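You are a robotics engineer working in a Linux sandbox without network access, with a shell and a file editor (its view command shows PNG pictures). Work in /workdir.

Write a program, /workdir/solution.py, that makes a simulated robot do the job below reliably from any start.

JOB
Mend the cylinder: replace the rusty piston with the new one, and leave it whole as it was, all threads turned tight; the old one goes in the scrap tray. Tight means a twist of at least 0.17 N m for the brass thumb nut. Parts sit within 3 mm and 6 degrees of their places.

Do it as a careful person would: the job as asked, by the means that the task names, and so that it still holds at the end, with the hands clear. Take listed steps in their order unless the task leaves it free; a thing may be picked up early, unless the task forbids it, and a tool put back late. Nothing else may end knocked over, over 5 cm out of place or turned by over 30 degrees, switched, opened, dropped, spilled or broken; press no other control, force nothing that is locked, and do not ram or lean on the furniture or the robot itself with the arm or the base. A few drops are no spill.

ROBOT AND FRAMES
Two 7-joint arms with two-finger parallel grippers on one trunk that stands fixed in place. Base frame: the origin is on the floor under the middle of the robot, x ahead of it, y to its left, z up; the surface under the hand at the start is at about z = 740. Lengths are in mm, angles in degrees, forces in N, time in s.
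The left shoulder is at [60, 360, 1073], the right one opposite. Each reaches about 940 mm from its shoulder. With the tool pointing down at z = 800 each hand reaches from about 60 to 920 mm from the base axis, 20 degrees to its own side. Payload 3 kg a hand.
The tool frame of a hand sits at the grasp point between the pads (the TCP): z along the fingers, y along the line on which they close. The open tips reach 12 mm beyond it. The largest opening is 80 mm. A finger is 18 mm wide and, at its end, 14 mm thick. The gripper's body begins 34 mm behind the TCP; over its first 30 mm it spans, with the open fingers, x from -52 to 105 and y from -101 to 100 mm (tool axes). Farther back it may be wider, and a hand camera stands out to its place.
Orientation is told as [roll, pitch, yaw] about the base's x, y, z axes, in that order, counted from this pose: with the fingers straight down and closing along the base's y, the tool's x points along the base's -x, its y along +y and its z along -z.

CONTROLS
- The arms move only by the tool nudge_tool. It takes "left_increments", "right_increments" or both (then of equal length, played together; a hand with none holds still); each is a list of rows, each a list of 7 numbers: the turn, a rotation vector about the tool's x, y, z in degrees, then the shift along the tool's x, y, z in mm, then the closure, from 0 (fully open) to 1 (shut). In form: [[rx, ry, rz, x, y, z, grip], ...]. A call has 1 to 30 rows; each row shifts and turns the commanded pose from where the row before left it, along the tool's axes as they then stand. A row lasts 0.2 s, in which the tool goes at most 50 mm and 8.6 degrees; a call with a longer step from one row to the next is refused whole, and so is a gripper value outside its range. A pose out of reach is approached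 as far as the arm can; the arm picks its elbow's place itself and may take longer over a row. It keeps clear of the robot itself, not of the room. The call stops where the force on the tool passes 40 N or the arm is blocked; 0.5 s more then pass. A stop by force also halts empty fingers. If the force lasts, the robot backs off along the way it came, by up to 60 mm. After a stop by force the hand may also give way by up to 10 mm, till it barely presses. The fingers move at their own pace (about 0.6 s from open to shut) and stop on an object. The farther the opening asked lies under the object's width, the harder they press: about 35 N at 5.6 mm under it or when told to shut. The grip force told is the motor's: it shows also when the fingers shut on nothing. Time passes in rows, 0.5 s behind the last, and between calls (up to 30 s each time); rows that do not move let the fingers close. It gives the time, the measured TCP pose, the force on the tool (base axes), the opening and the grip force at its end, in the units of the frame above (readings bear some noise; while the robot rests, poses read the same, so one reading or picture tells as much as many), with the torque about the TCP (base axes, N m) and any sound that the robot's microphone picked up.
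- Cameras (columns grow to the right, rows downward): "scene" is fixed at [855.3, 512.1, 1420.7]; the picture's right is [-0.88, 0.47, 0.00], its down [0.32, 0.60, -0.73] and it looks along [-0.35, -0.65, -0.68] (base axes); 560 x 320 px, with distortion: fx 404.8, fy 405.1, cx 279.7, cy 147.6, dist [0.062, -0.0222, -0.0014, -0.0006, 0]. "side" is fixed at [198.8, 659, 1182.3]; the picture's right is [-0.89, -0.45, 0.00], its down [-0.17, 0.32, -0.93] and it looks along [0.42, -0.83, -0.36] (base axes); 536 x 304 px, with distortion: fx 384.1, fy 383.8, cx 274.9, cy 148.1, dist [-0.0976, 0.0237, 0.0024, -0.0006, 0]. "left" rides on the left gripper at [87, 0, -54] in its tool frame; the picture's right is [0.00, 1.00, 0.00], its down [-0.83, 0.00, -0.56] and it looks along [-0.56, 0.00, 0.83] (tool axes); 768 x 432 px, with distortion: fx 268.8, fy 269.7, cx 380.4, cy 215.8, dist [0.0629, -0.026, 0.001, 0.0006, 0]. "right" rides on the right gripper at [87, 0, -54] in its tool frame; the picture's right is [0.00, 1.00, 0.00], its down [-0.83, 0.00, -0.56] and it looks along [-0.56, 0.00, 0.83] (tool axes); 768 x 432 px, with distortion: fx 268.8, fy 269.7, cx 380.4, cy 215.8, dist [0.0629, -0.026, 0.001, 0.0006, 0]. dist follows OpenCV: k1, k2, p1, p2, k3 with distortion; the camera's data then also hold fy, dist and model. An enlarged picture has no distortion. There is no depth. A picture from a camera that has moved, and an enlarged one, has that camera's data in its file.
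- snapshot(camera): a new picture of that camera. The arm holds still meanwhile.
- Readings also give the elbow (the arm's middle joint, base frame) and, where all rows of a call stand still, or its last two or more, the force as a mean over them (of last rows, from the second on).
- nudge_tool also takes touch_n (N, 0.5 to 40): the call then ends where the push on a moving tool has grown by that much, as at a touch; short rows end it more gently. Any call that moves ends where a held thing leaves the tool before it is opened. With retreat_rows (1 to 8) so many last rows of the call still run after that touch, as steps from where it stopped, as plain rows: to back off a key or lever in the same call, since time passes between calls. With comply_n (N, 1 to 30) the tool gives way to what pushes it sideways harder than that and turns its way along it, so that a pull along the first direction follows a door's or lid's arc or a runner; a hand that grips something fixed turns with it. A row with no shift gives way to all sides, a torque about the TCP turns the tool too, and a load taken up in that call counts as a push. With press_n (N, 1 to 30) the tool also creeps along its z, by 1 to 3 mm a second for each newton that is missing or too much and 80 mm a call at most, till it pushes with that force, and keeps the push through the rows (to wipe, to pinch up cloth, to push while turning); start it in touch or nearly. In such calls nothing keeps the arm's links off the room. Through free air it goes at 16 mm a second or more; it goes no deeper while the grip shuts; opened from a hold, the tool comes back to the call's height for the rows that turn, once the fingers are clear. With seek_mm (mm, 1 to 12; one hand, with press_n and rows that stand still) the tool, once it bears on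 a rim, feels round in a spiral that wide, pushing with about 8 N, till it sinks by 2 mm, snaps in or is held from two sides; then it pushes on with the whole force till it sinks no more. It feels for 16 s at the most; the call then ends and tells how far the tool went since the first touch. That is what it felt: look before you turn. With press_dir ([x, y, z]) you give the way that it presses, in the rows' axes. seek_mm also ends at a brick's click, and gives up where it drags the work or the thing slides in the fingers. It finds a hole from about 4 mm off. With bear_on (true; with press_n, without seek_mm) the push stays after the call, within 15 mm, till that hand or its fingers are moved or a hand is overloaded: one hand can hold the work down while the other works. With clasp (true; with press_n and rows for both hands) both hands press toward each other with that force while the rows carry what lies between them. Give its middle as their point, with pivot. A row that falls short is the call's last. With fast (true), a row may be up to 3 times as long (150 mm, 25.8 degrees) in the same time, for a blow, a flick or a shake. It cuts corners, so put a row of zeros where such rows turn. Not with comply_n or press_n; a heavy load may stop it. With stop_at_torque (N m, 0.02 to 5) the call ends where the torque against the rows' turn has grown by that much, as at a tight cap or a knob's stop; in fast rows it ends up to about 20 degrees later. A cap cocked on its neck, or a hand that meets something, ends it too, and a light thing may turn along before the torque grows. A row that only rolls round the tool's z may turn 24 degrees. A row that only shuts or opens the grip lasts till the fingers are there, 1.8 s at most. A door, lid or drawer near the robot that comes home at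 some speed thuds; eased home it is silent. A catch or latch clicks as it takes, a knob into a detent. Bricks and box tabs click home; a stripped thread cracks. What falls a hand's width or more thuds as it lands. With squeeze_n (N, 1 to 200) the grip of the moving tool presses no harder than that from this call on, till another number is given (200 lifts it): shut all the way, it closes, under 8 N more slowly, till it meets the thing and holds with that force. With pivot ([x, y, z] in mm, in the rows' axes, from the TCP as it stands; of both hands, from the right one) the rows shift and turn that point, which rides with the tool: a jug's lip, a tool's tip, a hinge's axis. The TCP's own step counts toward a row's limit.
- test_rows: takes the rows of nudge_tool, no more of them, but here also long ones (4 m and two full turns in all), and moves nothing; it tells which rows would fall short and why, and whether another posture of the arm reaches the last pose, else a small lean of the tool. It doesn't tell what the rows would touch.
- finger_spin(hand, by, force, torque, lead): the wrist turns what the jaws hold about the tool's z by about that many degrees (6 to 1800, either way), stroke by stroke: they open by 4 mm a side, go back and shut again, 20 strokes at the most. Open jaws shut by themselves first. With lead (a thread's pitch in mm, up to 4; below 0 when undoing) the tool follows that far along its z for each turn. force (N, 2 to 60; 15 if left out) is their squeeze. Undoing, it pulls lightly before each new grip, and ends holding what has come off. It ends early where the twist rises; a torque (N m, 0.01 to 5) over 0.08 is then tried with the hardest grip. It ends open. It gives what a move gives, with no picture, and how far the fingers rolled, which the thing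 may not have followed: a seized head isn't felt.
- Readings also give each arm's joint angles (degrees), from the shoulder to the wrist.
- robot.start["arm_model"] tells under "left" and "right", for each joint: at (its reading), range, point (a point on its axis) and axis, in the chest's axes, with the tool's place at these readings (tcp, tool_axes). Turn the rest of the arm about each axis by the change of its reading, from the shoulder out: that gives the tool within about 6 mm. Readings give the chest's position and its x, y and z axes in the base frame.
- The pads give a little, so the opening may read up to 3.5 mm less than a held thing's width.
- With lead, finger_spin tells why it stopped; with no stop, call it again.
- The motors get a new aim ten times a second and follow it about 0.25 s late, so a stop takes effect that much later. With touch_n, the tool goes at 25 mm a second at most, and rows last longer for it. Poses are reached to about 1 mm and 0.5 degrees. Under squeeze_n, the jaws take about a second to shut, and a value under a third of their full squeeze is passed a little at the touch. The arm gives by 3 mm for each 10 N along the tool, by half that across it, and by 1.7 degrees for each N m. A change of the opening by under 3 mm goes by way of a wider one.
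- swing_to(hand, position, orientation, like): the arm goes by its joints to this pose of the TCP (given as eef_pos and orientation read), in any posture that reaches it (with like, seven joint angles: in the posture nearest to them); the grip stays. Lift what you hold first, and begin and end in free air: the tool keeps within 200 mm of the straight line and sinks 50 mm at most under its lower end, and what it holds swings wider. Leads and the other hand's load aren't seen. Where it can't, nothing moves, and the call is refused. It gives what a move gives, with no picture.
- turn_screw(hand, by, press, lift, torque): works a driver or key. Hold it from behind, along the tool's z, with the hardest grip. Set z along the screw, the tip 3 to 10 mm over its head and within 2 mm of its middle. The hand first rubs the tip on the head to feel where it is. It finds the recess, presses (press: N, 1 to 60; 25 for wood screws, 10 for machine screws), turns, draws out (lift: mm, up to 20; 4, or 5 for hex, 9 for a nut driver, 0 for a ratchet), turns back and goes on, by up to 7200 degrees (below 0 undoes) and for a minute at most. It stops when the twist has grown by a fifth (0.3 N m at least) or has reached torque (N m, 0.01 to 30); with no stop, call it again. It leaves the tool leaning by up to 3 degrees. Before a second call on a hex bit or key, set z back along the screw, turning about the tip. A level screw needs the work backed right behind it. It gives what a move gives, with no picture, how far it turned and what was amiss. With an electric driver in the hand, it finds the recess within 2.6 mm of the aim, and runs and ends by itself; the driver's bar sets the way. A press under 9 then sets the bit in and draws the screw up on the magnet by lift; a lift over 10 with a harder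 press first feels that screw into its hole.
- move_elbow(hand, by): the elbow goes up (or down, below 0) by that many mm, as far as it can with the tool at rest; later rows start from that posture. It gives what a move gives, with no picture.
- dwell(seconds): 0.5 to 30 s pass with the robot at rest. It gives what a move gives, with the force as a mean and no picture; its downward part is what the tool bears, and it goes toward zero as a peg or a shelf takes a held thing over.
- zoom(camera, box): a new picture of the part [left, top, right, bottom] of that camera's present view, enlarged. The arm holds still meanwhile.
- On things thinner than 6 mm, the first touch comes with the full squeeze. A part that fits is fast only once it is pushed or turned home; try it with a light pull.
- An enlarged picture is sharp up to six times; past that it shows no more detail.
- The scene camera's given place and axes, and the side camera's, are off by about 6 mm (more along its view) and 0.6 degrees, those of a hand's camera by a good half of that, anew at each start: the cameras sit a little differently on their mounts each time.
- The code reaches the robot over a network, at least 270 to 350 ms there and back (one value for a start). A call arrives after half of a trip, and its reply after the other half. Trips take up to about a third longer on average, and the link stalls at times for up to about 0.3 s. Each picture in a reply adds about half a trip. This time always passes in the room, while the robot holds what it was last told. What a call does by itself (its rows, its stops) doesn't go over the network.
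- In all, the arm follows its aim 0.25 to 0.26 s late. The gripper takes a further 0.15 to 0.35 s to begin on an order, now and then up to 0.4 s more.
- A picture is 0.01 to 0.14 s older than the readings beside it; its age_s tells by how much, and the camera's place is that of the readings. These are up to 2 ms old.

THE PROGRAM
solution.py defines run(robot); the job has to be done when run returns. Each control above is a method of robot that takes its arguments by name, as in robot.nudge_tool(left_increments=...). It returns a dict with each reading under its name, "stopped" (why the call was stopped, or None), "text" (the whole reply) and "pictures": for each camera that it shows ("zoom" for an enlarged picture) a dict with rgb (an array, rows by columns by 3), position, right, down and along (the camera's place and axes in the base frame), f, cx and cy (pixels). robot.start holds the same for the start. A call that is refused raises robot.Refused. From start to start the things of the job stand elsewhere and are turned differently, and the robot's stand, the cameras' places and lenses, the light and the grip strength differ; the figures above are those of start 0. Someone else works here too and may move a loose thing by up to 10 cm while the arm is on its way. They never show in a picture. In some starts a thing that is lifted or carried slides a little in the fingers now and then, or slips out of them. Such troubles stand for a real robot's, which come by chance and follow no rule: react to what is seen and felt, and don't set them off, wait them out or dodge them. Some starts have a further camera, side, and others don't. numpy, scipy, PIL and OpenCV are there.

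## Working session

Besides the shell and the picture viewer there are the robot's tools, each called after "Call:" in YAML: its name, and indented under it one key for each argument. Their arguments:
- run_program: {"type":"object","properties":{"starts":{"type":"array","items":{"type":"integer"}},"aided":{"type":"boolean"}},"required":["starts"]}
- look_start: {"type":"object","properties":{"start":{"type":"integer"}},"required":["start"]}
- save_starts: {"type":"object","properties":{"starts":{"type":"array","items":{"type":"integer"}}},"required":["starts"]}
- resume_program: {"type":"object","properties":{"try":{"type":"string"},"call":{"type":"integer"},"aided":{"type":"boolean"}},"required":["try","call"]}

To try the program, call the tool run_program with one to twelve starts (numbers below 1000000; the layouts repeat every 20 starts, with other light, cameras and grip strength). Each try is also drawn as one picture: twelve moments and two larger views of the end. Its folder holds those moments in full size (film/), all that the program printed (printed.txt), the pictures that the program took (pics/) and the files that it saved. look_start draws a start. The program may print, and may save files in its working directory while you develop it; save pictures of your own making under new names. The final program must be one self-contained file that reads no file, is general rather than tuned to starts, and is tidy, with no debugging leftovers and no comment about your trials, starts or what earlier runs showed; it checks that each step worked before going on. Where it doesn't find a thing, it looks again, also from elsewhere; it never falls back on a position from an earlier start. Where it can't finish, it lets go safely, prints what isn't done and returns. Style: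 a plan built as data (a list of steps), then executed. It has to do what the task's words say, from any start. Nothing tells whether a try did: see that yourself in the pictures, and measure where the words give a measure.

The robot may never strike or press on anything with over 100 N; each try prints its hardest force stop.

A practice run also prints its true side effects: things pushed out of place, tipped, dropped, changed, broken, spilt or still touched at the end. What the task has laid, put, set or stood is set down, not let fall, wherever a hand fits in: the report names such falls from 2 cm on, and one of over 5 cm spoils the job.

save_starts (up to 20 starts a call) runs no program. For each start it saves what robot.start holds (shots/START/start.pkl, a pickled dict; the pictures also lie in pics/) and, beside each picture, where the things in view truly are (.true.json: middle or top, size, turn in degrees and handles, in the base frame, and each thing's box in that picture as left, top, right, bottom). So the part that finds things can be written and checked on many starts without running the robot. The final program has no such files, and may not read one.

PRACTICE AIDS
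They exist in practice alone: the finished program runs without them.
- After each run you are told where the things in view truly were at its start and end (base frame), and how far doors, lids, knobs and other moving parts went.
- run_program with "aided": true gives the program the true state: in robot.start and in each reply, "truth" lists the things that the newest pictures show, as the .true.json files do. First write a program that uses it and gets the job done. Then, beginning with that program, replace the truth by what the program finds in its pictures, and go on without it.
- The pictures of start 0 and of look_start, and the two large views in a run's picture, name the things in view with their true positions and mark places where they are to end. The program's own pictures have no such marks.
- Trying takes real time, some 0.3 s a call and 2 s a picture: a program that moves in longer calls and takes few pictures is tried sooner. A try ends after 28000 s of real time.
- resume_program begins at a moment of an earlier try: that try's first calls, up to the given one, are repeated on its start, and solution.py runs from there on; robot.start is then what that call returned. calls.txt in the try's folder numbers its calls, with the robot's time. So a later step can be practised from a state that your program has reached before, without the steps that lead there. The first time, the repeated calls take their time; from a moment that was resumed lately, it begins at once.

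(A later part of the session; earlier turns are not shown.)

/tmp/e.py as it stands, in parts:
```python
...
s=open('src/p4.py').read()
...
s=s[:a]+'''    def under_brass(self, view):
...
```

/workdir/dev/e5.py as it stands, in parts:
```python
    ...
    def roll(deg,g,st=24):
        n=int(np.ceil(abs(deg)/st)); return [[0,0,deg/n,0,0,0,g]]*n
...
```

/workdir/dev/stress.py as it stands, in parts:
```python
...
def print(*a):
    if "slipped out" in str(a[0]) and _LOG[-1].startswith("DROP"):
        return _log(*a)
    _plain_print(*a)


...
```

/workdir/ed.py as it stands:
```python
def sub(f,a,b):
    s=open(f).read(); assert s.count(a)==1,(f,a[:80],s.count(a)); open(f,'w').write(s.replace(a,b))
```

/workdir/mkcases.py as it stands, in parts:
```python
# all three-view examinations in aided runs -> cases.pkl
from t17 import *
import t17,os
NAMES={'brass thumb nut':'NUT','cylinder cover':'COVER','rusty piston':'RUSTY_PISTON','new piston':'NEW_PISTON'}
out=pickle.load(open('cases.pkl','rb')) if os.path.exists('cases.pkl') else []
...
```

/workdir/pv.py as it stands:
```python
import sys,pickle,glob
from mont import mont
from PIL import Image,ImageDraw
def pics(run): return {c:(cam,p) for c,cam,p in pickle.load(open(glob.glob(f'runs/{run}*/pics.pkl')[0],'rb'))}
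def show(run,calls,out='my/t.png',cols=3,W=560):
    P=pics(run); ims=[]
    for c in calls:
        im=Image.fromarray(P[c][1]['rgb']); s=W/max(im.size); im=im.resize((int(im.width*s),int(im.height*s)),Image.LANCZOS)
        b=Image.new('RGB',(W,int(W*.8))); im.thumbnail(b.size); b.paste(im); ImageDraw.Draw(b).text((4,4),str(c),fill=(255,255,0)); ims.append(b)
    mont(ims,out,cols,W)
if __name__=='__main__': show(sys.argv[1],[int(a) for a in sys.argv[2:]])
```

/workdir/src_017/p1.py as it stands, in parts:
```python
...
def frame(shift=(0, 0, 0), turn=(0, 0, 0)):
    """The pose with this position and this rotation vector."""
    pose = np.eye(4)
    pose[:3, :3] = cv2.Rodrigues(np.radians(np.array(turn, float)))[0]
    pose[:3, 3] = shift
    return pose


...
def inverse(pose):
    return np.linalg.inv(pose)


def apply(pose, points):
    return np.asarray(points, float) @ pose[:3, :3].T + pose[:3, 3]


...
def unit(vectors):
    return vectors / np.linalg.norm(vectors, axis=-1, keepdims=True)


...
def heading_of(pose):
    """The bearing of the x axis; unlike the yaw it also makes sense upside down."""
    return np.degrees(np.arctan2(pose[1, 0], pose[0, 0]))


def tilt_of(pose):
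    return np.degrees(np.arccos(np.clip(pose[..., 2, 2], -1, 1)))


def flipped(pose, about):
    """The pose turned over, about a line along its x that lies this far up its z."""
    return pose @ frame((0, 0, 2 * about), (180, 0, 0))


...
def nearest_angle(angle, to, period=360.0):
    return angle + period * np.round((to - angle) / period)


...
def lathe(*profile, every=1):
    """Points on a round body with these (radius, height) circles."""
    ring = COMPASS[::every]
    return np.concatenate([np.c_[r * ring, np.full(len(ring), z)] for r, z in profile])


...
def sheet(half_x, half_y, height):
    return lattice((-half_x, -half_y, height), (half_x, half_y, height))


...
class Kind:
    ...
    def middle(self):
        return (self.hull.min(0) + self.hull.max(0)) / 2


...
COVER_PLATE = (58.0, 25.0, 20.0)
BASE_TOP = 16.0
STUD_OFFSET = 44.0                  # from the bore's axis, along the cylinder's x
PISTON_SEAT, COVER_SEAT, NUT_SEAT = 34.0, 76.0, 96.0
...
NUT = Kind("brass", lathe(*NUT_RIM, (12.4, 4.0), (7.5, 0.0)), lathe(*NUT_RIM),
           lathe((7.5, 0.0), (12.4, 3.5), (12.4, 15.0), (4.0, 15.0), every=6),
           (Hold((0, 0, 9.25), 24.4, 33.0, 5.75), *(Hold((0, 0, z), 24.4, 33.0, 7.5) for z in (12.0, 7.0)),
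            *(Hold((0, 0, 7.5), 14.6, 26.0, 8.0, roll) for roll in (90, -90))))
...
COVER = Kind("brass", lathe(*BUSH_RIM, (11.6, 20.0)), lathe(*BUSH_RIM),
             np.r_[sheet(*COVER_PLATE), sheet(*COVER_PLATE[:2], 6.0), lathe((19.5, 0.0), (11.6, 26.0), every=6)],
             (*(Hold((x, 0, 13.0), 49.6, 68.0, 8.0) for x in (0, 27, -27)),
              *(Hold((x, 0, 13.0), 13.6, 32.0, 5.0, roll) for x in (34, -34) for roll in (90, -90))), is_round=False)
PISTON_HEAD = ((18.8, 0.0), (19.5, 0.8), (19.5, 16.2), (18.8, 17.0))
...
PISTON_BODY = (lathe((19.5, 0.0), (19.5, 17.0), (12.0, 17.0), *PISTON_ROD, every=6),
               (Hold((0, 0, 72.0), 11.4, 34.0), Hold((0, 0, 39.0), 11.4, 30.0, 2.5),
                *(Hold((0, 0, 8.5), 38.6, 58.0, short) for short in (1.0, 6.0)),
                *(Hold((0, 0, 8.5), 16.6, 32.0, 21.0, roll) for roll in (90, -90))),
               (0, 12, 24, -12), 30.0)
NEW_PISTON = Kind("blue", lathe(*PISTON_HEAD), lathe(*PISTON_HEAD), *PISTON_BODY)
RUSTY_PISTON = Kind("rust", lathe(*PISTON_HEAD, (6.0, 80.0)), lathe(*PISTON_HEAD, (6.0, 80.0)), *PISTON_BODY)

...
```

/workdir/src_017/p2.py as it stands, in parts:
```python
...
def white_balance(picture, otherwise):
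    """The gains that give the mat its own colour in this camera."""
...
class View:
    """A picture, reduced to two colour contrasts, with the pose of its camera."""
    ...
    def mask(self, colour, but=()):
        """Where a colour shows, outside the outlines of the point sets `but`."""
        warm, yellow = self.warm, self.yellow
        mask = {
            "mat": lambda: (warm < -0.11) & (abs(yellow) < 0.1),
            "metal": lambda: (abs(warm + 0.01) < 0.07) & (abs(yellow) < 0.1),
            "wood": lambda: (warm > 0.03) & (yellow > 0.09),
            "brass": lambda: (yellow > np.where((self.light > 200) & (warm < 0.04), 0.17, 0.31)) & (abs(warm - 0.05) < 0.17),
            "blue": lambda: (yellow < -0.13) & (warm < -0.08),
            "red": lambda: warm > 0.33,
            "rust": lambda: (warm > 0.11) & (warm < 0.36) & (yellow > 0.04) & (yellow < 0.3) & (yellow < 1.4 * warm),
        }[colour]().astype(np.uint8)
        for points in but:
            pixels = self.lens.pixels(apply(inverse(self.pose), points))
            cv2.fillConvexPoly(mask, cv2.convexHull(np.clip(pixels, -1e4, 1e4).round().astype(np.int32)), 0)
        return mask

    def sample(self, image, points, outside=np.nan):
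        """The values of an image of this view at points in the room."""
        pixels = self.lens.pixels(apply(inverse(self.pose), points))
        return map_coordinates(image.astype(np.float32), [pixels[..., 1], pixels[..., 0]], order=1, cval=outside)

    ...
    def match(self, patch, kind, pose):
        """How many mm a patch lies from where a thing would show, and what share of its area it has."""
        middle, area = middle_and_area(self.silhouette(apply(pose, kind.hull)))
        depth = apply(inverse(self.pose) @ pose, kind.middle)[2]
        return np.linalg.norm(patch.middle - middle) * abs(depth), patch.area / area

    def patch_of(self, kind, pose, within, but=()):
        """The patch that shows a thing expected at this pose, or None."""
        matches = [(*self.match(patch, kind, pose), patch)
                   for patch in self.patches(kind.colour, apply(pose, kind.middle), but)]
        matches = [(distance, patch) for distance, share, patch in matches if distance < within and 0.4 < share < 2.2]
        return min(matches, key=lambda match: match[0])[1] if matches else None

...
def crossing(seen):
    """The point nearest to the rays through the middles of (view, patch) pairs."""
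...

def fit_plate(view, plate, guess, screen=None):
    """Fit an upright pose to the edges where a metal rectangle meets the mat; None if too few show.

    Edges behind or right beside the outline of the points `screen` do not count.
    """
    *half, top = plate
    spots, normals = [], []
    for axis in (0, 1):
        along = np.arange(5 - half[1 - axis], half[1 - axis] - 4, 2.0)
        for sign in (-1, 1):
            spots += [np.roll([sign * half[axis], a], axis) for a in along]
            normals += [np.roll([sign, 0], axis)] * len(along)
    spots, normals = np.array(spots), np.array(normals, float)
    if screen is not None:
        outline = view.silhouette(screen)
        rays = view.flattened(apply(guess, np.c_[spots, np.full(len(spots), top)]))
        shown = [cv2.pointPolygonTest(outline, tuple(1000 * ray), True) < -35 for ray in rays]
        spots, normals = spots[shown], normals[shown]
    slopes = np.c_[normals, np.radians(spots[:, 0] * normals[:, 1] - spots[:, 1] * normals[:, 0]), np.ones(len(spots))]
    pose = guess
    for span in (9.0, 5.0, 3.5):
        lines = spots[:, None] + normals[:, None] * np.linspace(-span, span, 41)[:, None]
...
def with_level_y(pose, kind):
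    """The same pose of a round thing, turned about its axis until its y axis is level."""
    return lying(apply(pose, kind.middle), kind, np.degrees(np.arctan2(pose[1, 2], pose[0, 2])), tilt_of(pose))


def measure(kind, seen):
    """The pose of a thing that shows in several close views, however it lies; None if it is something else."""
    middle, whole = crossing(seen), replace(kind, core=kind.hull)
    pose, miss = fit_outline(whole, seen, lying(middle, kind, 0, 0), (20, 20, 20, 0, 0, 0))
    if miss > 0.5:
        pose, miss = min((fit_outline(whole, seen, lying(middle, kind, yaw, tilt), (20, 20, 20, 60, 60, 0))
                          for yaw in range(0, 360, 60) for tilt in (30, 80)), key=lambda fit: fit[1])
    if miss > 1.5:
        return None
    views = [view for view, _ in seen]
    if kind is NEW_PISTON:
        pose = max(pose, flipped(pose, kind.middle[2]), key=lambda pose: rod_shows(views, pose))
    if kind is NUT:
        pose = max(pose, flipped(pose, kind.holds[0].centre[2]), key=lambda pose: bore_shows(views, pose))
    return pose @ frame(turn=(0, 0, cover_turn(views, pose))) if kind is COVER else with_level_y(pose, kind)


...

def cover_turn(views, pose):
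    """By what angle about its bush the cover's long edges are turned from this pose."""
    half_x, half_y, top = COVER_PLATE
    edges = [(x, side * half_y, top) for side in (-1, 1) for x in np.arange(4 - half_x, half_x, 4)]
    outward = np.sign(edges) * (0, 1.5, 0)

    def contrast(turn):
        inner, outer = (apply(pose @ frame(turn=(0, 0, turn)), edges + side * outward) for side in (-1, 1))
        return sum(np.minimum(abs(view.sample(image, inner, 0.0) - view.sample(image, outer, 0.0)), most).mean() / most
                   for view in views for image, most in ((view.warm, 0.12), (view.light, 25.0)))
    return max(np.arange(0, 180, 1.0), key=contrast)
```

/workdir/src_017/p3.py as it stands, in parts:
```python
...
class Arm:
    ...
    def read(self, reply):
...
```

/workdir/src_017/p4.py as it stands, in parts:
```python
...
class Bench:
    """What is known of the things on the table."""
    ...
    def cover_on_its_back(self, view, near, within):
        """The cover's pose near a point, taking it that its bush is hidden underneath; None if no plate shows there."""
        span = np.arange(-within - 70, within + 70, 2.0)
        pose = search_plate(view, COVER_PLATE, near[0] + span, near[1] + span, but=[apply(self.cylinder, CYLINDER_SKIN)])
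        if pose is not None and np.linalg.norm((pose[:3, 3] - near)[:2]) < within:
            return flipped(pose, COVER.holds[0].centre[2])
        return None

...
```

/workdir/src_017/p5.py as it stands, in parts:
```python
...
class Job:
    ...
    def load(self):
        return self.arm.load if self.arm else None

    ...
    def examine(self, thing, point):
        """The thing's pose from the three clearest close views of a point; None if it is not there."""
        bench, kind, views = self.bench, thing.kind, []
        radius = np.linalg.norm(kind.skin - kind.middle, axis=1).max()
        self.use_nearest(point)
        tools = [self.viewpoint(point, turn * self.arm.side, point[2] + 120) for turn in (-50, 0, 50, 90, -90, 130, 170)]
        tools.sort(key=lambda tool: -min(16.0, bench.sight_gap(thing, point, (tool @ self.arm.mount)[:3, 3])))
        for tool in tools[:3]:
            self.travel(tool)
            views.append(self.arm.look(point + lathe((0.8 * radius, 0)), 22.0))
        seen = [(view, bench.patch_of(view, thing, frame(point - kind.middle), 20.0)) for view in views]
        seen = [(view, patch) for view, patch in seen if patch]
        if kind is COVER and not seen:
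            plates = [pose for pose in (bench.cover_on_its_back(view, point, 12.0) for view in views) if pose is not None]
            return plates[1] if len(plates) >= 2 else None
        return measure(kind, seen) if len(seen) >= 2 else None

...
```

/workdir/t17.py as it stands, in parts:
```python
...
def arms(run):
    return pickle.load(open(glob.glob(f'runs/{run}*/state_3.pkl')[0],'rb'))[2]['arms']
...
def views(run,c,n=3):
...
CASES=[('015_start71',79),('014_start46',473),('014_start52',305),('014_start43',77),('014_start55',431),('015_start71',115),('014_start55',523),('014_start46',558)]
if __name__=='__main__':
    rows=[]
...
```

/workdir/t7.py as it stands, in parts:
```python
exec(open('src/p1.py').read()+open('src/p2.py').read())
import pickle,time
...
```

```bash
cd /workdir && cat > ev.py <<'E'
# python3 ev.py KIND [all] : measure() on the saved examinations
from t17 import *
import multiprocessing as mp
cv2.setNumThreads(1)
CASES=pickle.load(open('cases.pkl','rb'))
def prepared(c):
    kind=globals()[c['kind']]; t=c['truth']
    vs=[View(p,c['gains'],c['corr']) for p in c['pics']]
    for v,p in zip(vs,c['pics']): v.rgb=p['rgb']
    but=[]
    if kind.colour=='brass':
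        for o in c['all'] or []:
            if 'centre' in o and o['centre']!=t['centre'] and o['tilt']<1:
                if o['name']=='brass thumb nut': but.append(1.12*(NUT.hull-NUT.middle)+o['centre'])
                if o['name']=='cylinder cover': but.append(1.12*(COVER.hull-COVER.middle)+o['centre']+np.array((0,0,10)))
    seen=[(v,v.patch_of(kind,frame(c['point']-kind.middle),20.0,but)) for v in vs]
    return kind,t,vs,[s for s in seen if s[1]]
def one(i):
    c=CASES[i]; kind,t,vs,seen=prepared(c)
    loc=apply(inverse(c['cyl']),t['centre']).round()
    head=f"{i} {c['run'][1:3]}/{c['run'][9:]}#{c['call']} at {loc} tilt {t['tilt']}: n{len(seen)}"
    pose=measure(kind,seen) if len(seen)>=2 else None
    if pose is None: return 99,head+' None'
    d=apply(pose,(0,0,{NUT:7.5,COVER:13}.get(kind,47)))-t['centre']; dt=tilt_of(pose)-t['tilt']
    dy=nearest_angle(heading_of(pose)-t['yaw'],0,180) if kind is COVER else 0
    return max(np.linalg.norm(d)/2.2,abs(dt)/5,abs(dy)/5),head+f" d {d.round(1)} dtilt {dt:.0f} dyaw {dy:.0f}"
if __name__=='__main__':
    idx=[i for i,c in enumerate(CASES) if c['kind']==sys.argv[1]]
    with mp.get_context('fork').Pool(2) as p: res=p.map(one,idx,1)
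    for bad,text in res:
        if bad>1 or 'all' in sys.argv: print(text)
    print(len(res),'cases; bad',sum(b>1 for b,_ in res),'median',np.median([b for b,_ in res]).round(2))
E
export OMP_NUM_THREADS=1 OPENBLAS_NUM_THREADS=1; time python3 ev.py RUSTY_PISTON; time python3 ev.py COVER;  time python3 ev.py NEW_PISTON
```

```text
7 12/32#166 at [-203.  -36.   51.] tilt 0: n3 d [-0.2 -0.8  2.2] dtilt 0 dyaw 0
31 14/46#169 at [-315.  -69.   51.] tilt 0: n3 d [-0.1  0.3  2.3] dtilt 0 dyaw 0
65 14/52#195 at [-201.  -27.   51.] tilt 0: n3 d [-0.4 -0.6  2.5] dtilt 0 dyaw 0
66 14/52#219 at [-202.  -28.   51.] tilt 0: n3 d [-0.5 -0.4  2.8] dtilt 0 dyaw 0
96 16/72#148 at [-198.  -33.   51.] tilt 0: n3 d [-0.2 -0.2  2.3] dtilt 0 dyaw 0
107 16/77#154 at [-248.  168.   51.] tilt 0: n3 d [-1.6 -1.5  1.7] dtilt 2 dyaw 0
116 16/79#208 at [-146. -157.   51.] tilt 0: n3 d [ 0.4 -0.5  2.3] dtilt 0 dyaw 0
122 16/88#151 at [-176.  -18.   51.] tilt 0: n3 d [-0.1  0.   2.6] dtilt 0 dyaw 0
129 17/100#216 at [108.  68.  47.] tilt 0: n3 d [-1.6  1.   4.3] dtilt 3 dyaw 0
145 17/101#308 at [-17.   5. 127.] tilt 0: n3 d [-1.5  2.   3.3] dtilt 3 dyaw 0
146 17/101#321 at [-17.   5. 127.] tilt 0: n3 d [-1.2  5.9  3.7] dtilt 8 dyaw 0
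159 17/103#165 at [-27.  -9. 127.] tilt 8: n3 d [ 2.8 -3.2  1.1] dtilt 7 dyaw 0
161 17/103#205 at [-336.  -72.   51.] tilt 0: n3 d [ 0.1 -0.3  2.4] dtilt 0 dyaw 0
192 17/106#204 at [ 0.  0. 81.] tilt 0: n3 None
193 17/106#256 at [ 0.  0. 81.] tilt 0: n3 d [-29.3  -7.7 -23.3] dtilt 127 dyaw 0
220 17/113#217 at [157.  64.  47.] tilt 0: n3 d [-1.4  1.1  5.8] dtilt 4 dyaw 0
231 17/115#204 at [ 6.  0. 84.] tilt 9: n3 None
232 17/115#256 at [ 6.  0. 84.] tilt 9: n3 None
40 cases; bad 18 median 0.93
64 14/52#154 at [ -7. 113.  17.] tilt 8: n3 d [-1.6 -0.5  1.1] dtilt -8 dyaw -3
126 17/100#145 at [148. -58.  15.] tilt 171: n0 None
127 17/100#157 at [148. -58.  15.] tilt 171: n0 None
149 17/101#430 at [ 87. -76.  21.] tilt 31: n3 d [ 6.1  8.2 16.9] dtilt 115 dyaw -1
154 17/102#169 at [16. 79. 16.] tilt 159: n0 None
155 17/102#181 at [16. 79. 16.] tilt 159: n0 None
172 17/104#165 at [-74.  -1.  58.] tilt 70: n2 d [ 3.4 18.7  6.3] dtilt 39 dyaw -0
173 17/104#191 at [-74.  -1.  58.] tilt 70: n2 d [ 3.4 18.7  6.3] dtilt 39 dyaw -0
178 17/105#202 at [ 0.  1. 89.] tilt 0: n2 d [-0.5  3.9  3.2] dtilt 26 dyaw 11
185 17/105#405 at [  61. -132.   13.] tilt 180: n0 None
230 17/115#164 at [ 0. -1. 89.] tilt 0: n3 d [ 0.7 -0.1  0.8] dtilt 6 dyaw -0
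238 17/119#208 at [-112.  -90.   19.] tilt 24: n3 d [ 3.3 -7.1 18.4] dtilt 130 dyaw 2
35 cases; bad 12 median 0.53
11 12/35#186 at [  38. -223.    1.] tilt 101: n0 None
12 12/35#198 at [  38. -223.    1.] tilt 101: n0 None
73 14/55#37 at [  79. -243.   26.] tilt 62: n3 d [-0.4 -0.2  3.1] dtilt -2 dyaw 0
112 16/79#37 at [ 181. -184.   26.] tilt 63: n3 d [ 0.9 -0.8  2.2] dtilt -3 dyaw 0
227 17/115#37 at [  79. -243.   26.] tilt 62: n3 d [-1.4 -1.8  3. ] dtilt -1 dyaw 0
233 17/119#36 at [-180.  185.   26.] tilt 63: n3 d [ 0.6 -0.8  2.1] dtilt -2 dyaw 0
51 cases; bad 6 median 0.62
real	1m11.215s
user	2m8.757s
sys	0m1.457s

real	1m0.534s
user	1m49.226s
sys	0m1.310s

real	0m35.306s
user	1m4.987s
sys	0m1.631s
```

```bash
cd /workdir && cat > e_.py <<'E'
from ed import sub
sub('src/p1.py','''lathe(*PISTON_HEAD, (6.0, 80.0)), lathe(*PISTON_HEAD, (6.0, 80.0)), *PISTON_BODY)''',
 '''lathe(*PISTON_HEAD, (6.0, 80.0)), lathe(*PISTON_HEAD, (0.0, 79.0)), *PISTON_BODY)''')
sub('src/p2.py','''    middle, whole = crossing(seen), replace(kind, core=kind.hull)
''','''    middle, whole = crossing(seen), replace(kind, core=kind.hull) if kind.colour == "brass" else kind
''')
sub('src/p2.py','''(warm > 0.11) & (warm < 0.36) & (yellow > 0.04) & (yellow < 0.3) & (yellow < 1.4 * warm),''',
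 '''(warm > 0.04) & (warm < 0.36) & (yellow > 0.04) & (yellow < 0.3) & (yellow < 1.4 * warm),''')
E
python3 e_.py; export OMP_NUM_THREADS=1 OPENBLAS_NUM_THREADS=1; time python3 ev.py RUSTY_PISTON
```

```text
7 12/32#166 at [-203.  -36.   51.] tilt 0: n3 d [-0.3 -0.8  2.3] dtilt 0 dyaw 0
31 14/46#169 at [-315.  -69.   51.] tilt 0: n3 d [-0.1  0.3  2.3] dtilt 0 dyaw 0
65 14/52#195 at [-201.  -27.   51.] tilt 0: n3 d [-0.4 -0.6  2.5] dtilt 0 dyaw 0
66 14/52#219 at [-202.  -28.   51.] tilt 0: n3 d [-0.4 -0.4  2.8] dtilt 0 dyaw 0
96 16/72#148 at [-198.  -33.   51.] tilt 0: n3 d [-0.3 -0.2  2.4] dtilt 0 dyaw 0
107 16/77#154 at [-248.  168.   51.] tilt 0: n3 d [-0.6 -0.6  2.1] dtilt 0 dyaw 0
116 16/79#208 at [-146. -157.   51.] tilt 0: n3 d [ 0.4 -0.5  2.4] dtilt 0 dyaw 0
122 16/88#151 at [-176.  -18.   51.] tilt 0: n3 d [-0.2  0.   2.7] dtilt 0 dyaw 0
146 17/101#321 at [-17.   5. 127.] tilt 0: n3 d [-0.   0.1  2.9] dtilt 0 dyaw 0
159 17/103#165 at [-27.  -9. 127.] tilt 8: n3 d [-2.8  4.5  2.9] dtilt -8 dyaw 0
161 17/103#205 at [-336.  -72.   51.] tilt 0: n3 d [ 0.1 -0.3  2.5] dtilt 0 dyaw 0
192 17/106#204 at [ 0.  0. 81.] tilt 0: n3 d [ 5.1  2.8 11. ] dtilt 5 dyaw 0
193 17/106#256 at [ 0.  0. 81.] tilt 0: n3 d [0.5 1.7 2.8] dtilt 3 dyaw 0
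40 cases; bad 13 median 0.9
real	0m54.481s
user	1m36.470s
sys	0m1.604s
```

```bash
cd /workdir && cat > t27.py <<'E'
from t17 import *
tot=[0,0]; worst=[]
for f in sorted(glob.glob('runs/01[567]*/state_3.pkl')):
    run=f.split('/')[1]; P=pics(run); A=arms(run); n=[]
    for k in [k for k in sorted(P) if np.any(P[k][1].get('dist',0))][::3][:8]:
        cam,p=P[k]; v=View(p,white_balance(p,A[cam]['gains']),A[cam]['correction'])
        new=v.mask('rust'); old=new&(v.warm>0.11)
        b=np.ones((3,3),np.uint8); f_=lambda m:cv2.morphologyEx(cv2.morphologyEx(m.astype(np.uint8),cv2.MORPH_CLOSE,b),cv2.MORPH_OPEN,b)
        n.append((f_(old).sum(),f_(new).sum())); worst.append((int(f_(new).sum())-int(f_(old).sum()),run,k,v,p['rgb'],f_(old),f_(new)))
    worst=sorted(worst,key=lambda w:-w[0])[:40]
ims=[]; done=set()
for d,run,k,v,rgb,old,new in worst:
    if run in done: continue
    done.add(run); print(d,run,k)
    im=rgb.copy(); im[new>0]=(255,0,255); im[old>0]=(0,255,0); ims.append(cv2.resize(im,(600,338)))
    if len(ims)==4: break
Image.fromarray(np.vstack([np.hstack(ims[:2]),np.hstack(ims[2:])])).save('my/t.png')
E
python3 t27.py
```

```text
923 016_start88 137
676 017_start113 185
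646 015_start68 31
602 015_start62 31
```

View /workdir/my/t.png

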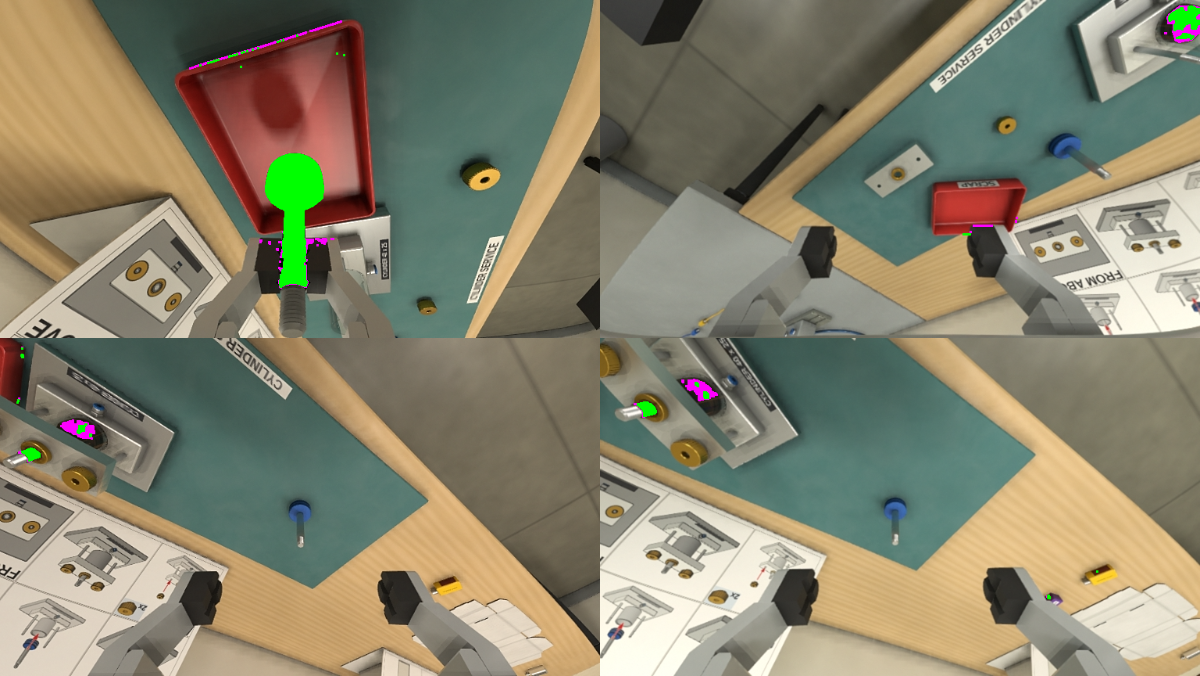

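```bash
cd /workdir && cat > t28.py <<'E'
from t17 import *
ims=[]
for f in sorted(glob.glob('runs/01[56]*/state_8.pkl'))[::2]:
    run=f.split('/')[1]; P=pics(run); A=arms(run); _,call,st=pickle.load(open(f,'rb'))
    k=min(k for k in P if k>call); cam,p=P[k]; v=View(p,white_balance(p,A[cam]['gains']),A[cam]['correction'])
    pose=st['bench']['cylinder']@frame((0,0,34)); d=unit((v.pose[:3,3]-pose[:3,3])*(1,1,0))
    pts=np.array([pose[:3,3]+d*r+(0,0,z)+np.cross(d,(0,0,1))*a for r,z in ((17,4),(17,10),(17,14),(12,17),(15,17)) for a in (-7,-3,0,3,7)])
    q=lambda im:np.nanpercentile(v.sample(im,pts),(10,50,90))
    pa=v.patch_of(NEW_PISTON,pose,20)
    print(run[-3:],'warm',q(v.warm),'yellow',q(v.yellow),pa and np.round(v.match(pa,NEW_PISTON,pose),2))
E
python3 t28.py
cat > t29.py <<'E'
from ev import *
from scipy.optimize import minimize
import time
half_x,half_y,_=COVER_PLATE
ED=np.array([(x,s*half_y,0,0,s,0) for s in (-1,1) for x in np.arange(4-half_x,half_x,4)]+[(s*half_x,y,0,s,0,0) for s in (-1,1) for y in np.arange(5-half_y,half_y-2,4)])
def contrast(views,pose,gap):
    face=ED[:,:3]+(0,0,20 if apply(inverse(pose),views[0].pose[:3,3])[2]>13 else 6)
    pts=apply(pose,np.array([face-gap*ED[:,3:],face+gap*ED[:,3:]]))
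    return sum(np.minimum(abs(np.diff(v.sample(im,pts,0.0),axis=0)),most).mean()/most for v in views for im,most in ((v.warm,.12),(v.light,25.)))/len(views)
def polish(views,guess,spread):
    spread=np.array(spread,float); about=frame(COVER.middle); rng=np.random.default_rng(0)
    at=lambda x:guess@about@frame(x[:3],x[3:])@inverse(about)
    x=np.zeros(6)
    for gap in (4,2.5,1.2):
        x=minimize(lambda x:0.02*x@x-contrast(views,at(x*spread),gap),x,method='Powell',bounds=[(-3,3)]*6,options=dict(xtol=.02,ftol=1e-3)).x
    return at(x*spread)
def go(i):
    c=CASES[i]; kind,t,vs,seen=prepared(c); t0=time.time()
    if len(seen)>=2:
        pose=measure(kind,seen)
        if sum(apply(inverse(pose),v.pose[:3,3])[2] for v,_ in seen)<0: pose=flipped(pose,23)
        sp=(.5,.5,1,8,8,3)
    else:
        b=Bench(); b.cylinder=c['cyl']; ps=[b.cover_on_its_back(v,c['point'],20.) for v in vs]; ps=[p for p in ps if p is not None]
        if len(ps)<2: return f'{i} none'
        pose=ps[1]; sp=(3,3,4,12,6,3)
    out=f"{i} tilt {t['tilt']}: "
    for p in (pose,polish(vs,pose,sp)):
        d=apply(p,(0,0,13))-t['centre']
        out+=f"d {d.round(1)} dtilt {tilt_of(p)-t['tilt']:.0f} dyaw {nearest_angle(heading_of(p)-t['yaw'],0,180):.0f} c {contrast(vs,p,1.2):.2f} | "
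    return out+f'{time.time()-t0:.0f}s'
if __name__=='__main__':
    idx=[i for i,c in enumerate(CASES) if c['kind']=='COVER']
    with mp.get_context('fork').Pool(2) as p:
        for r in p.imap(go,idx): print(r)
E
export OMP_NUM_THREADS=1 OPENBLAS_NUM_THREADS=1; time python3 t29.py
```

```text
t60 warm [-0.24 -0.21 -0.12] yellow [-0.24 -0.2  -0.12] [1.36 0.72]
t62 warm [-0.27 -0.19 -0.15] yellow [-0.26 -0.21 -0.17] [0.67 0.81]
t64 warm [-0.26 -0.23 -0.15] yellow [-0.25 -0.22 -0.15] [1.47 0.77]
t66 warm [-0.31 -0.24 -0.15] yellow [-0.27 -0.23 -0.17] [0.52 0.79]
t68 warm [-0.28 -0.21 -0.16] yellow [-0.26 -0.21 -0.16] [0.4  0.81]
t70 warm [-0.23 -0.18 -0.09] yellow [-0.24 -0.2  -0.1 ] [2.8  0.69]
t72 warm [-0.26 -0.2  -0.14] yellow [-0.26 -0.21 -0.15] [1.05 0.82]
t75 warm [-0.26 -0.23 -0.18] yellow [-0.25 -0.22 -0.17] [0.34 0.77]
t77 warm [-0.27 -0.2  -0.13] yellow [-0.26 -0.22 -0.16] [0.8  0.81]
t79 warm [-0.28 -0.21 -0.16] yellow [-0.25 -0.2  -0.16] [1.03 0.8 ]
t88 warm [-0.28 -0.2  -0.14] yellow [-0.25 -0.21 -0.15] [1.17 0.79]
54 tilt 0: d [ 0.6 -0.4  0.1] dtilt 0 dyaw -1 c 1.98 | d [ 0.5 -0.4 -0. ] dtilt 1 dyaw -1 c 2.00 | 2s
56 tilt 0: d [ 0.4 -0.6  0. ] dtilt 0 dyaw -1 c 2.00 | d [ 0.3 -0.7 -0. ] dtilt 1 dyaw -1 c 2.00 | 2s
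64 tilt 8: d [-1.6 -0.5  1.1] dtilt -8 dyaw -3 c 1.09 | d [-0.7 -0.3  1. ] dtilt -2 dyaw -1 c 1.78 | 4s
67 tilt 17: d [ 0.3 -0.4  0.1] dtilt 0 dyaw -1 c 1.72 | d [ 0.3 -0.8 -0.1] dtilt -1 dyaw -1 c 1.89 | 10s
75 tilt 0: d [ 0.2 -0.4  0.5] dtilt 0 dyaw 0 c 2.00 | d [ 0.2 -0.4  0.5] dtilt 0 dyaw 0 c 2.00 | 2s
110 tilt 0: d [-0.  -0.2  0.1] dtilt 0 dyaw 0 c 2.00 | d [-0.  -0.2  0.1] dtilt 0 dyaw 0 c 2.00 | 2s
111 tilt 0: d [-0.4  0.4  0.1] dtilt 0 dyaw -1 c 2.00 | d [-0.5  0.4 -0.1] dtilt 0 dyaw -1 c 2.00 | 2s
118 tilt 0: d [ 0.8 -0.5  0.4] dtilt 0 dyaw 0 c 2.00 | d [ 0.8 -0.4  0.4] dtilt 0 dyaw 0 c 2.00 | 2s
126 tilt 171: d [ 1.6 -2.6 -2. ] dtilt 9 dyaw -4 c 0.89 | d [-0.1 -0.7  1.4] dtilt -0 dyaw -0 c 1.84 | 5s
127 tilt 171: d [ 1.8 -1.1 -2. ] dtilt 9 dyaw -4 c 0.83 | d [-3.2  1.7 -1.4] dtilt 2 dyaw -2 c 0.73 | 3s
128 tilt 0: d [-0.5 -0.2  0.7] dtilt 4 dyaw 1 c 1.54 | d [-0.2  0.3  0.4] dtilt 0 dyaw 0 c 1.99 | 11s
143 tilt 10: d [-1.2  0.6  1.3] dtilt 3 dyaw -0 c 1.20 | d [-0.6  0.5  1.2] dtilt -0 dyaw 0 c 1.85 | 12s
144 tilt 0: d [-0.6  0.3  1. ] dtilt 0 dyaw 0 c 2.00 | d [-0.6  0.3  1. ] dtilt 0 dyaw 0 c 2.00 | 2s
149 tilt 31: d [-1.2 -0.2  0.2] dtilt 3 dyaw -1 c 1.02 | d [-0.5  0.1  0.4] dtilt -1 dyaw 0 c 1.73 | 11s
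150 tilt 31: d [-0.9  0.   0.4] dtilt 3 dyaw -0 c 1.01 | d [-0.2  0.   0.4] dtilt -1 dyaw 0 c 1.71 | 10s
154 tilt 159: d [ 2.1  1.6 -3. ] dtilt 21 dyaw 1 c 0.77 | d [-2.8  0.5 -0.1] dtilt 12 dyaw 1 c 0.82 | 4s
155 tilt 159: d [ 3.   3.6 -3. ] dtilt 21 dyaw 1 c 0.73 | d [ 1.7 -0.4  1.5] dtilt 2 dyaw 0 c 1.65 | 7s
164 tilt 0: d [ 0.3 -0.7  0.6] dtilt 0 dyaw 0 c 2.00 | d [ 0.3 -0.7  0.6] dtilt 0 dyaw -0 c 2.00 | 2s
165 tilt 0: d [-0.1 -0.6  0.4] dtilt 0 dyaw 0 c 1.68 | d [-0.2 -0.7  0.3] dtilt 0 dyaw 0 c 1.69 | 4s
172 tilt 70: d [-0.5  0.2 -0.3] dtilt 1 dyaw -0 c 0.83 | d [-0.1  0.5 -0.3] dtilt -0 dyaw -0 c 1.09 | 8s
173 tilt 70: d [-0.5  0.2 -0.3] dtilt 1 dyaw -0 c 0.82 | d [-0.1  0.5 -0.4] dtilt -0 dyaw 0 c 1.09 | 6s
178 tilt 0: d [-0.5  3.9  3.2] dtilt 26 dyaw 11 c 0.50 | d [ 0.2 -0.1  1.3] dtilt 1 dyaw 0 c 1.70 | 11s
179 tilt 0: d [-0.2 -0.4  1.6] dtilt 0 dyaw 0 c 1.67 | d [-0.4 -0.4  1.3] dtilt 0 dyaw 0 c 1.69 | 3s
184 tilt 0: d [-0.2 -0.   0.9] dtilt 0 dyaw 0 c 2.00 | d [-0.2 -0.   0.9] dtilt 0 dyaw 0 c 2.00 | 2s
185 tilt 180: d [ 1.9 -0.2  0. ] dtilt 0 dyaw 0 c 1.60 | d [1.2 0.  2. ] dtilt -2 dyaw -0 c 2.00 | 2s
186 tilt 0: d [-0.2  0.1  0.6] dtilt 0 dyaw 0 c 2.00 | d [-0.2  0.2  0.6] dtilt 1 dyaw -0 c 2.00 | 2s
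199 tilt 0: d [0.4 0.6 0.6] dtilt 0 dyaw 1 c 1.67 | d [0.3 0.6 0.4] dtilt 0 dyaw 1 c 1.69 | 2s
210 tilt 10: d [-0.1  0.4 -0.1] dtilt 2 dyaw -1 c 1.59 | d [-0.   0.6 -0.1] dtilt 0 dyaw 0 c 1.86 | 11s
211 tilt 0: d [ 0.2 -0.1  0.4] dtilt 0 dyaw 0 c 2.00 | d [ 0.2 -0.1  0.4] dtilt 0 dyaw 0 c 2.00 | 2s
218 tilt 1: d [-0.3 -0.8  0.4] dtilt -1 dyaw 0 c 1.71 | d [-0.2 -0.6  0.4] dtilt 0 dyaw 0 c 1.71 | 2s
219 tilt 0: d [-0.2 -0.1  0.5] dtilt 0 dyaw 0 c 2.00 | d [-0.1 -0.   0.5] dtilt 0 dyaw -0 c 2.00 | 2s
222 tilt 0: d [-0.2 -1.   0.7] dtilt 0 dyaw 0 c 2.00 | d [-0.2 -1.   0.7] dtilt 0 dyaw -0 c 2.00 | 2s
230 tilt 0: d [ 0.7 -0.1  0.8] dtilt 6 dyaw -0 c 0.92 | d [-0.1 -0.8  0.4] dtilt 1 dyaw -0 c 1.70 | 14s
238 tilt 24: d [-0.4  0.7  0.4] dtilt 2 dyaw 2 c 1.55 | d [-0.   0.6  0.5] dtilt 0 dyaw 0 c 1.96 | 10s
239 tilt 24: d [-0.5  0.4  1.2] dtilt 2 dyaw 1 c 1.58 | d [-0.   0.3  1.1] dtilt 0 dyaw 1 c 1.96 | 9s
real	1m38.530s
user	3m2.015s
sys	0m1.446s
```

```bash
cd /workdir && cat > e_.py <<'E'
from ed import sub
s=open('src/p2.py').read()
a=s.index('def cover_turn(views, pose):')
s=s[:a]+'''def edge_contrast(views, poses, gap):
    """For each of several poses of the cover, how well the edges of the face in sight stand out across this gap."""
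    spots, normals = plate_edges(COVER_PLATE, 4.0)
    total = 0.0
    for view in views:
        face = COVER_PLATE[2] if apply(inverse(poses[0]), view.pose[:3, 3])[2] > 0 else COVER_UNDERSIDE
        pairs = [np.c_[spots + side * gap * normals, np.full(len(spots), face), np.ones(len(spots))] for side in (-1, 1)]
        points = np.einsum("pij,snj->spni", poses[:, :3], pairs)
        for image, most in ((view.warm, 0.12), (view.light, 25.0)):
            inner, outer = view.sample(image, points)
            total += np.minimum(np.nan_to_num(abs(inner - outer)) / most, 1).mean(1)
    return total


def fit_cover(views, guess, spread):
    """The cover's pose that best fits the edges of its plate, by ever narrower rounds of guesses about its bush."""
    def pose_at(values):
        return guess @ frame(COVER.middle + values[:3], values[3:]) @ frame(-COVER.middle)

    chance, mean = np.random.default_rng(0), np.zeros(6)
    for gap in np.geomspace(3.5, 1.0, 12):
        guesses = chance.normal(mean, spread, (800, 6))
        best = guesses[np.argsort(-edge_contrast(views, np.array([pose_at(values) for values in guesses]), gap))[:30]]
        mean, spread = best.mean(0), 1.4 * best.std(0)
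    return pose_at(mean)
'''
open('src/p2.py','w').write(s)
sub('src/p2.py','''    return pose @ frame(turn=(0, 0, cover_turn(views, pose))) if kind is COVER else with_level_y(pose, kind)
''','''    if kind is not COVER:
        return with_level_y(pose, kind)
    pose = max(pose, flipped(pose, kind.middle[2]), key=lambda pose: sum(apply(inverse(pose), view.pose[:3, 3])[2] for view in views))
    poses = pose @ np.array([frame(turn=(0, 0, turn)) for turn in range(0, 180, 2)])
    return fit_cover(views, poses[edge_contrast(views, poses, 2.0).argmax()], (0.5, 0.5, 0.7, 8, 8, 4))
''')
sub('src/p2.py','''    *half, top = plate
    spots, normals = [], []
    for axis in (0, 1):
        along = np.arange(5 - half[1 - axis], half[1 - axis] - 4, 2.0)
        for sign in (-1, 1):
            spots += [np.roll([sign * half[axis], a], axis) for a in along]
            normals += [np.roll([sign, 0], axis)] * len(along)
    spots, normals = np.array(spots), np.array(normals, float)
''','''    (spots, normals), top = plate_edges(plate, 2.0), plate[2]
''')
sub('src/p2.py','''def fit_plate(view, plate, guess, screen=None):''','''def plate_edges(plate, spacing):
    """Spots along the four edges of a rectangle, and the outward direction at each."""
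    edges = np.array([np.roll([(sign * plate[axis], along), (sign, 0)], axis, axis=1) for axis in (0, 1) for sign in (-1, 1)
                      for along in np.arange(5 - plate[1 - axis], plate[1 - axis] - 4, spacing)])
    return edges[:, 0], edges[:, 1]


def fit_plate(view, plate, guess, screen=None):''')
sub('src/p1.py','''BASE_TOP = 16.0
''','''BASE_TOP, COVER_UNDERSIDE = 16.0, 6.0
''')
sub('src/p1.py','''sheet(*COVER_PLATE[:2], 6.0)''','''sheet(*COVER_PLATE[:2], COVER_UNDERSIDE)''')
sub('src/p5.py','''            return plates[1] if len(plates) >= 2 else None''','''            return fit_cover(views, plates[1], (4, 4, 4, 14, 7, 3)) if len(plates) >= 2 else None''')
sub('ev.py','''    if pose is None: return 99''','''    if kind is COVER and not seen:
        b=Bench(); b.cylinder=c['cyl']; ps=[b.cover_on_its_back(v,c['point'],20.) for v in vs]; ps=[p for p in ps if p is not None]
        pose=fit_cover(vs,ps[1],(4,4,4,14,7,3)) if len(ps)>=2 else None
    if pose is None: return 99''')
E
python3 e_.py; export OMP_NUM_THREADS=1 OPENBLAS_NUM_THREADS=1; time python3 ev.py COVER all | cut -d' ' -f1,2,3- | sed 's/at \[[^]]*\]//'
```

```text
54 14/48#152  tilt 0: n3 d [ 0.1 -0.3  0.2] dtilt 0 dyaw 0
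56 14/48#221  tilt 0: n3 d [ 0.1 -0.4  0.1] dtilt 0 dyaw -0
64 14/52#154  tilt 8: n3 d [-0.1 -0.1  1.1] dtilt 1 dyaw -0
67 14/52#264  tilt 17: n3 d [ 0.5 -0.6  0.3] dtilt -1 dyaw -0
75 14/55#141  tilt 0: n3 d [ 0.  -0.3  0.4] dtilt 0 dyaw -0
110 16/78#199  tilt 0: n3 d [-0.2 -0.2  0.1] dtilt 0 dyaw 0
111 16/78#215  tilt 0: n3 d [-0.6  0.4  0. ] dtilt 0 dyaw -0
118 16/79#283  tilt 0: n3 d [ 0.9 -0.9 -0. ] dtilt 0 dyaw 0
126 17/100#145  tilt 171: n0 d [-0.5 -0.3  2.2] dtilt -0 dyaw 0
127 17/100#157  tilt 171: n0 d [-0.6 -0.3  2.1] dtilt -0 dyaw 0
128 17/100#193  tilt 0: n3 d [-0.4 -0.   0.8] dtilt 1 dyaw 0
143 17/101#258  tilt 10: n3 d [-0.9  0.7  1.2] dtilt -0 dyaw 0
144 17/101#284  tilt 0: n3 d [-0.6  0.3  1.2] dtilt 0 dyaw 0
149 17/101#430  tilt 31: n3 d [-0.9  0.2  0.9] dtilt -1 dyaw 0
150 17/101#451  tilt 31: n3 d [-0.6  0.   0.9] dtilt -1 dyaw 0
154 17/102#169  tilt 159: n0 d [ 0.6 -0.5  3.4] dtilt 0 dyaw 0
155 17/102#181  tilt 159: n0 d [ 1.  -0.3  2.4] dtilt 1 dyaw -0
164 17/103#297  tilt 0: n3 d [ 0.1 -0.8  0.5] dtilt 0 dyaw 0
165 17/103#322  tilt 0: n3 d [-0.5 -0.3  0.4] dtilt 1 dyaw 0
172 17/104#165  tilt 70: n2 d [ 0.1  0.2 -1.1] dtilt -0 dyaw 0
173 17/104#191  tilt 70: n2 d [ 0.1  0.4 -1. ] dtilt -0 dyaw -0
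178 17/105#202  tilt 0: n2 d [-0.4  0.   0.8] dtilt 1 dyaw -1
179 17/105#222  tilt 0: n2 d [-0.3 -0.8  0.9] dtilt 0 dyaw -0
184 17/105#382  tilt 0: n3 d [-0.4 -0.   0.9] dtilt 0 dyaw 0
185 17/105#405  tilt 180: n0 d [0.6 0.2 2.7] dtilt -0 dyaw -0
186 17/105#441  tilt 0: n3 d [-0.5  0.   0.8] dtilt 1 dyaw 0
199 17/107#221  tilt 0: n2 d [ 0.5  0.8 -0.1] dtilt 1 dyaw -0
210 17/109#246  tilt 10: n3 d [-0.4  0.5  0.2] dtilt -0 dyaw 0
211 17/109#271  tilt 0: n3 d [-0.1  0.1  0.5] dtilt 0 dyaw 0
218 17/113#169  tilt 1: n3 d [-0.2 -1.1  0.4] dtilt 0 dyaw 0
219 17/113#193  tilt 0: n3 d [-0.3  0.2  0.7] dtilt 1 dyaw -0
222 17/113#289  tilt 0: n3 d [-0.3 -0.6  1. ] dtilt 1 dyaw -0
230 17/115#164  tilt 0: n3 d [-0.4 -1.   0.2] dtilt 1 dyaw -0
238 17/119#208  tilt 24: n3 d [0.4 0.3 0.3] dtilt 1 dyaw 0
239 17/119#220  tilt 24: n3 d [-0.   0.2  0.7] dtilt 0 dyaw 0
35 cases; bad 5 median 0.44
real	2m23.631s
user	4m23.341s
sys	0m1.876s
```

```bash
cd /workdir && grep -h "pick: cover" runs/01[4-7]*/log.txt | grep -o "hold ([^)]*) short [0-9.]*" | sort | uniq -c; grep -n "squeeze_n': 200.0}.* op1[2-7]\.[0-9]" runs/01[4-7]*/log.txt | cut -c1-150 | awk '{print $1,$2,$(NF-3),$(NF-2),$(NF-1),$NF}' | head -5;  grep -h -o "squeeze_n': 200.0}.* op1[2-7]\.[0-9]" runs/01[4-7]*/log.txt | grep -o "op1.*" | sort | uniq -c; grep -n "BARREL_TOP" src/*.py
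```

```text
      2 hold (-27, 0, 13.0) short 8.0
     85 hold (0, 0, 13.0) short 8.0
      9 hold (27, 0, 13.0) short 8.0
runs/016_start88/log.txt:272: #160 0.22] Tz0.02 op12.0 J[18
runs/017_start101/log.txt:585: #369 0.1, -0.08] Tz-0.01 op12.0
      2 op12.0
src/p1.py:178:BARREL_TOP, STUD_TOP, ROD_TOP = 82.0, 107.0, 128.0
src/p1.py:182:                                lathe((25.0, BARREL_TOP), (12.0, BARREL_TOP), every=4),
src/p4.py:23:            Thing("rusty piston", RUSTY_PISTON, frame((0, 0, PISTON_SEAT)), BARREL_TOP - PISTON_SEAT, True),
src/p4.py:24:            Thing("new piston", NEW_PISTON, frame((0, 0, PISTON_SEAT)), BARREL_TOP - PISTON_SEAT))}
```

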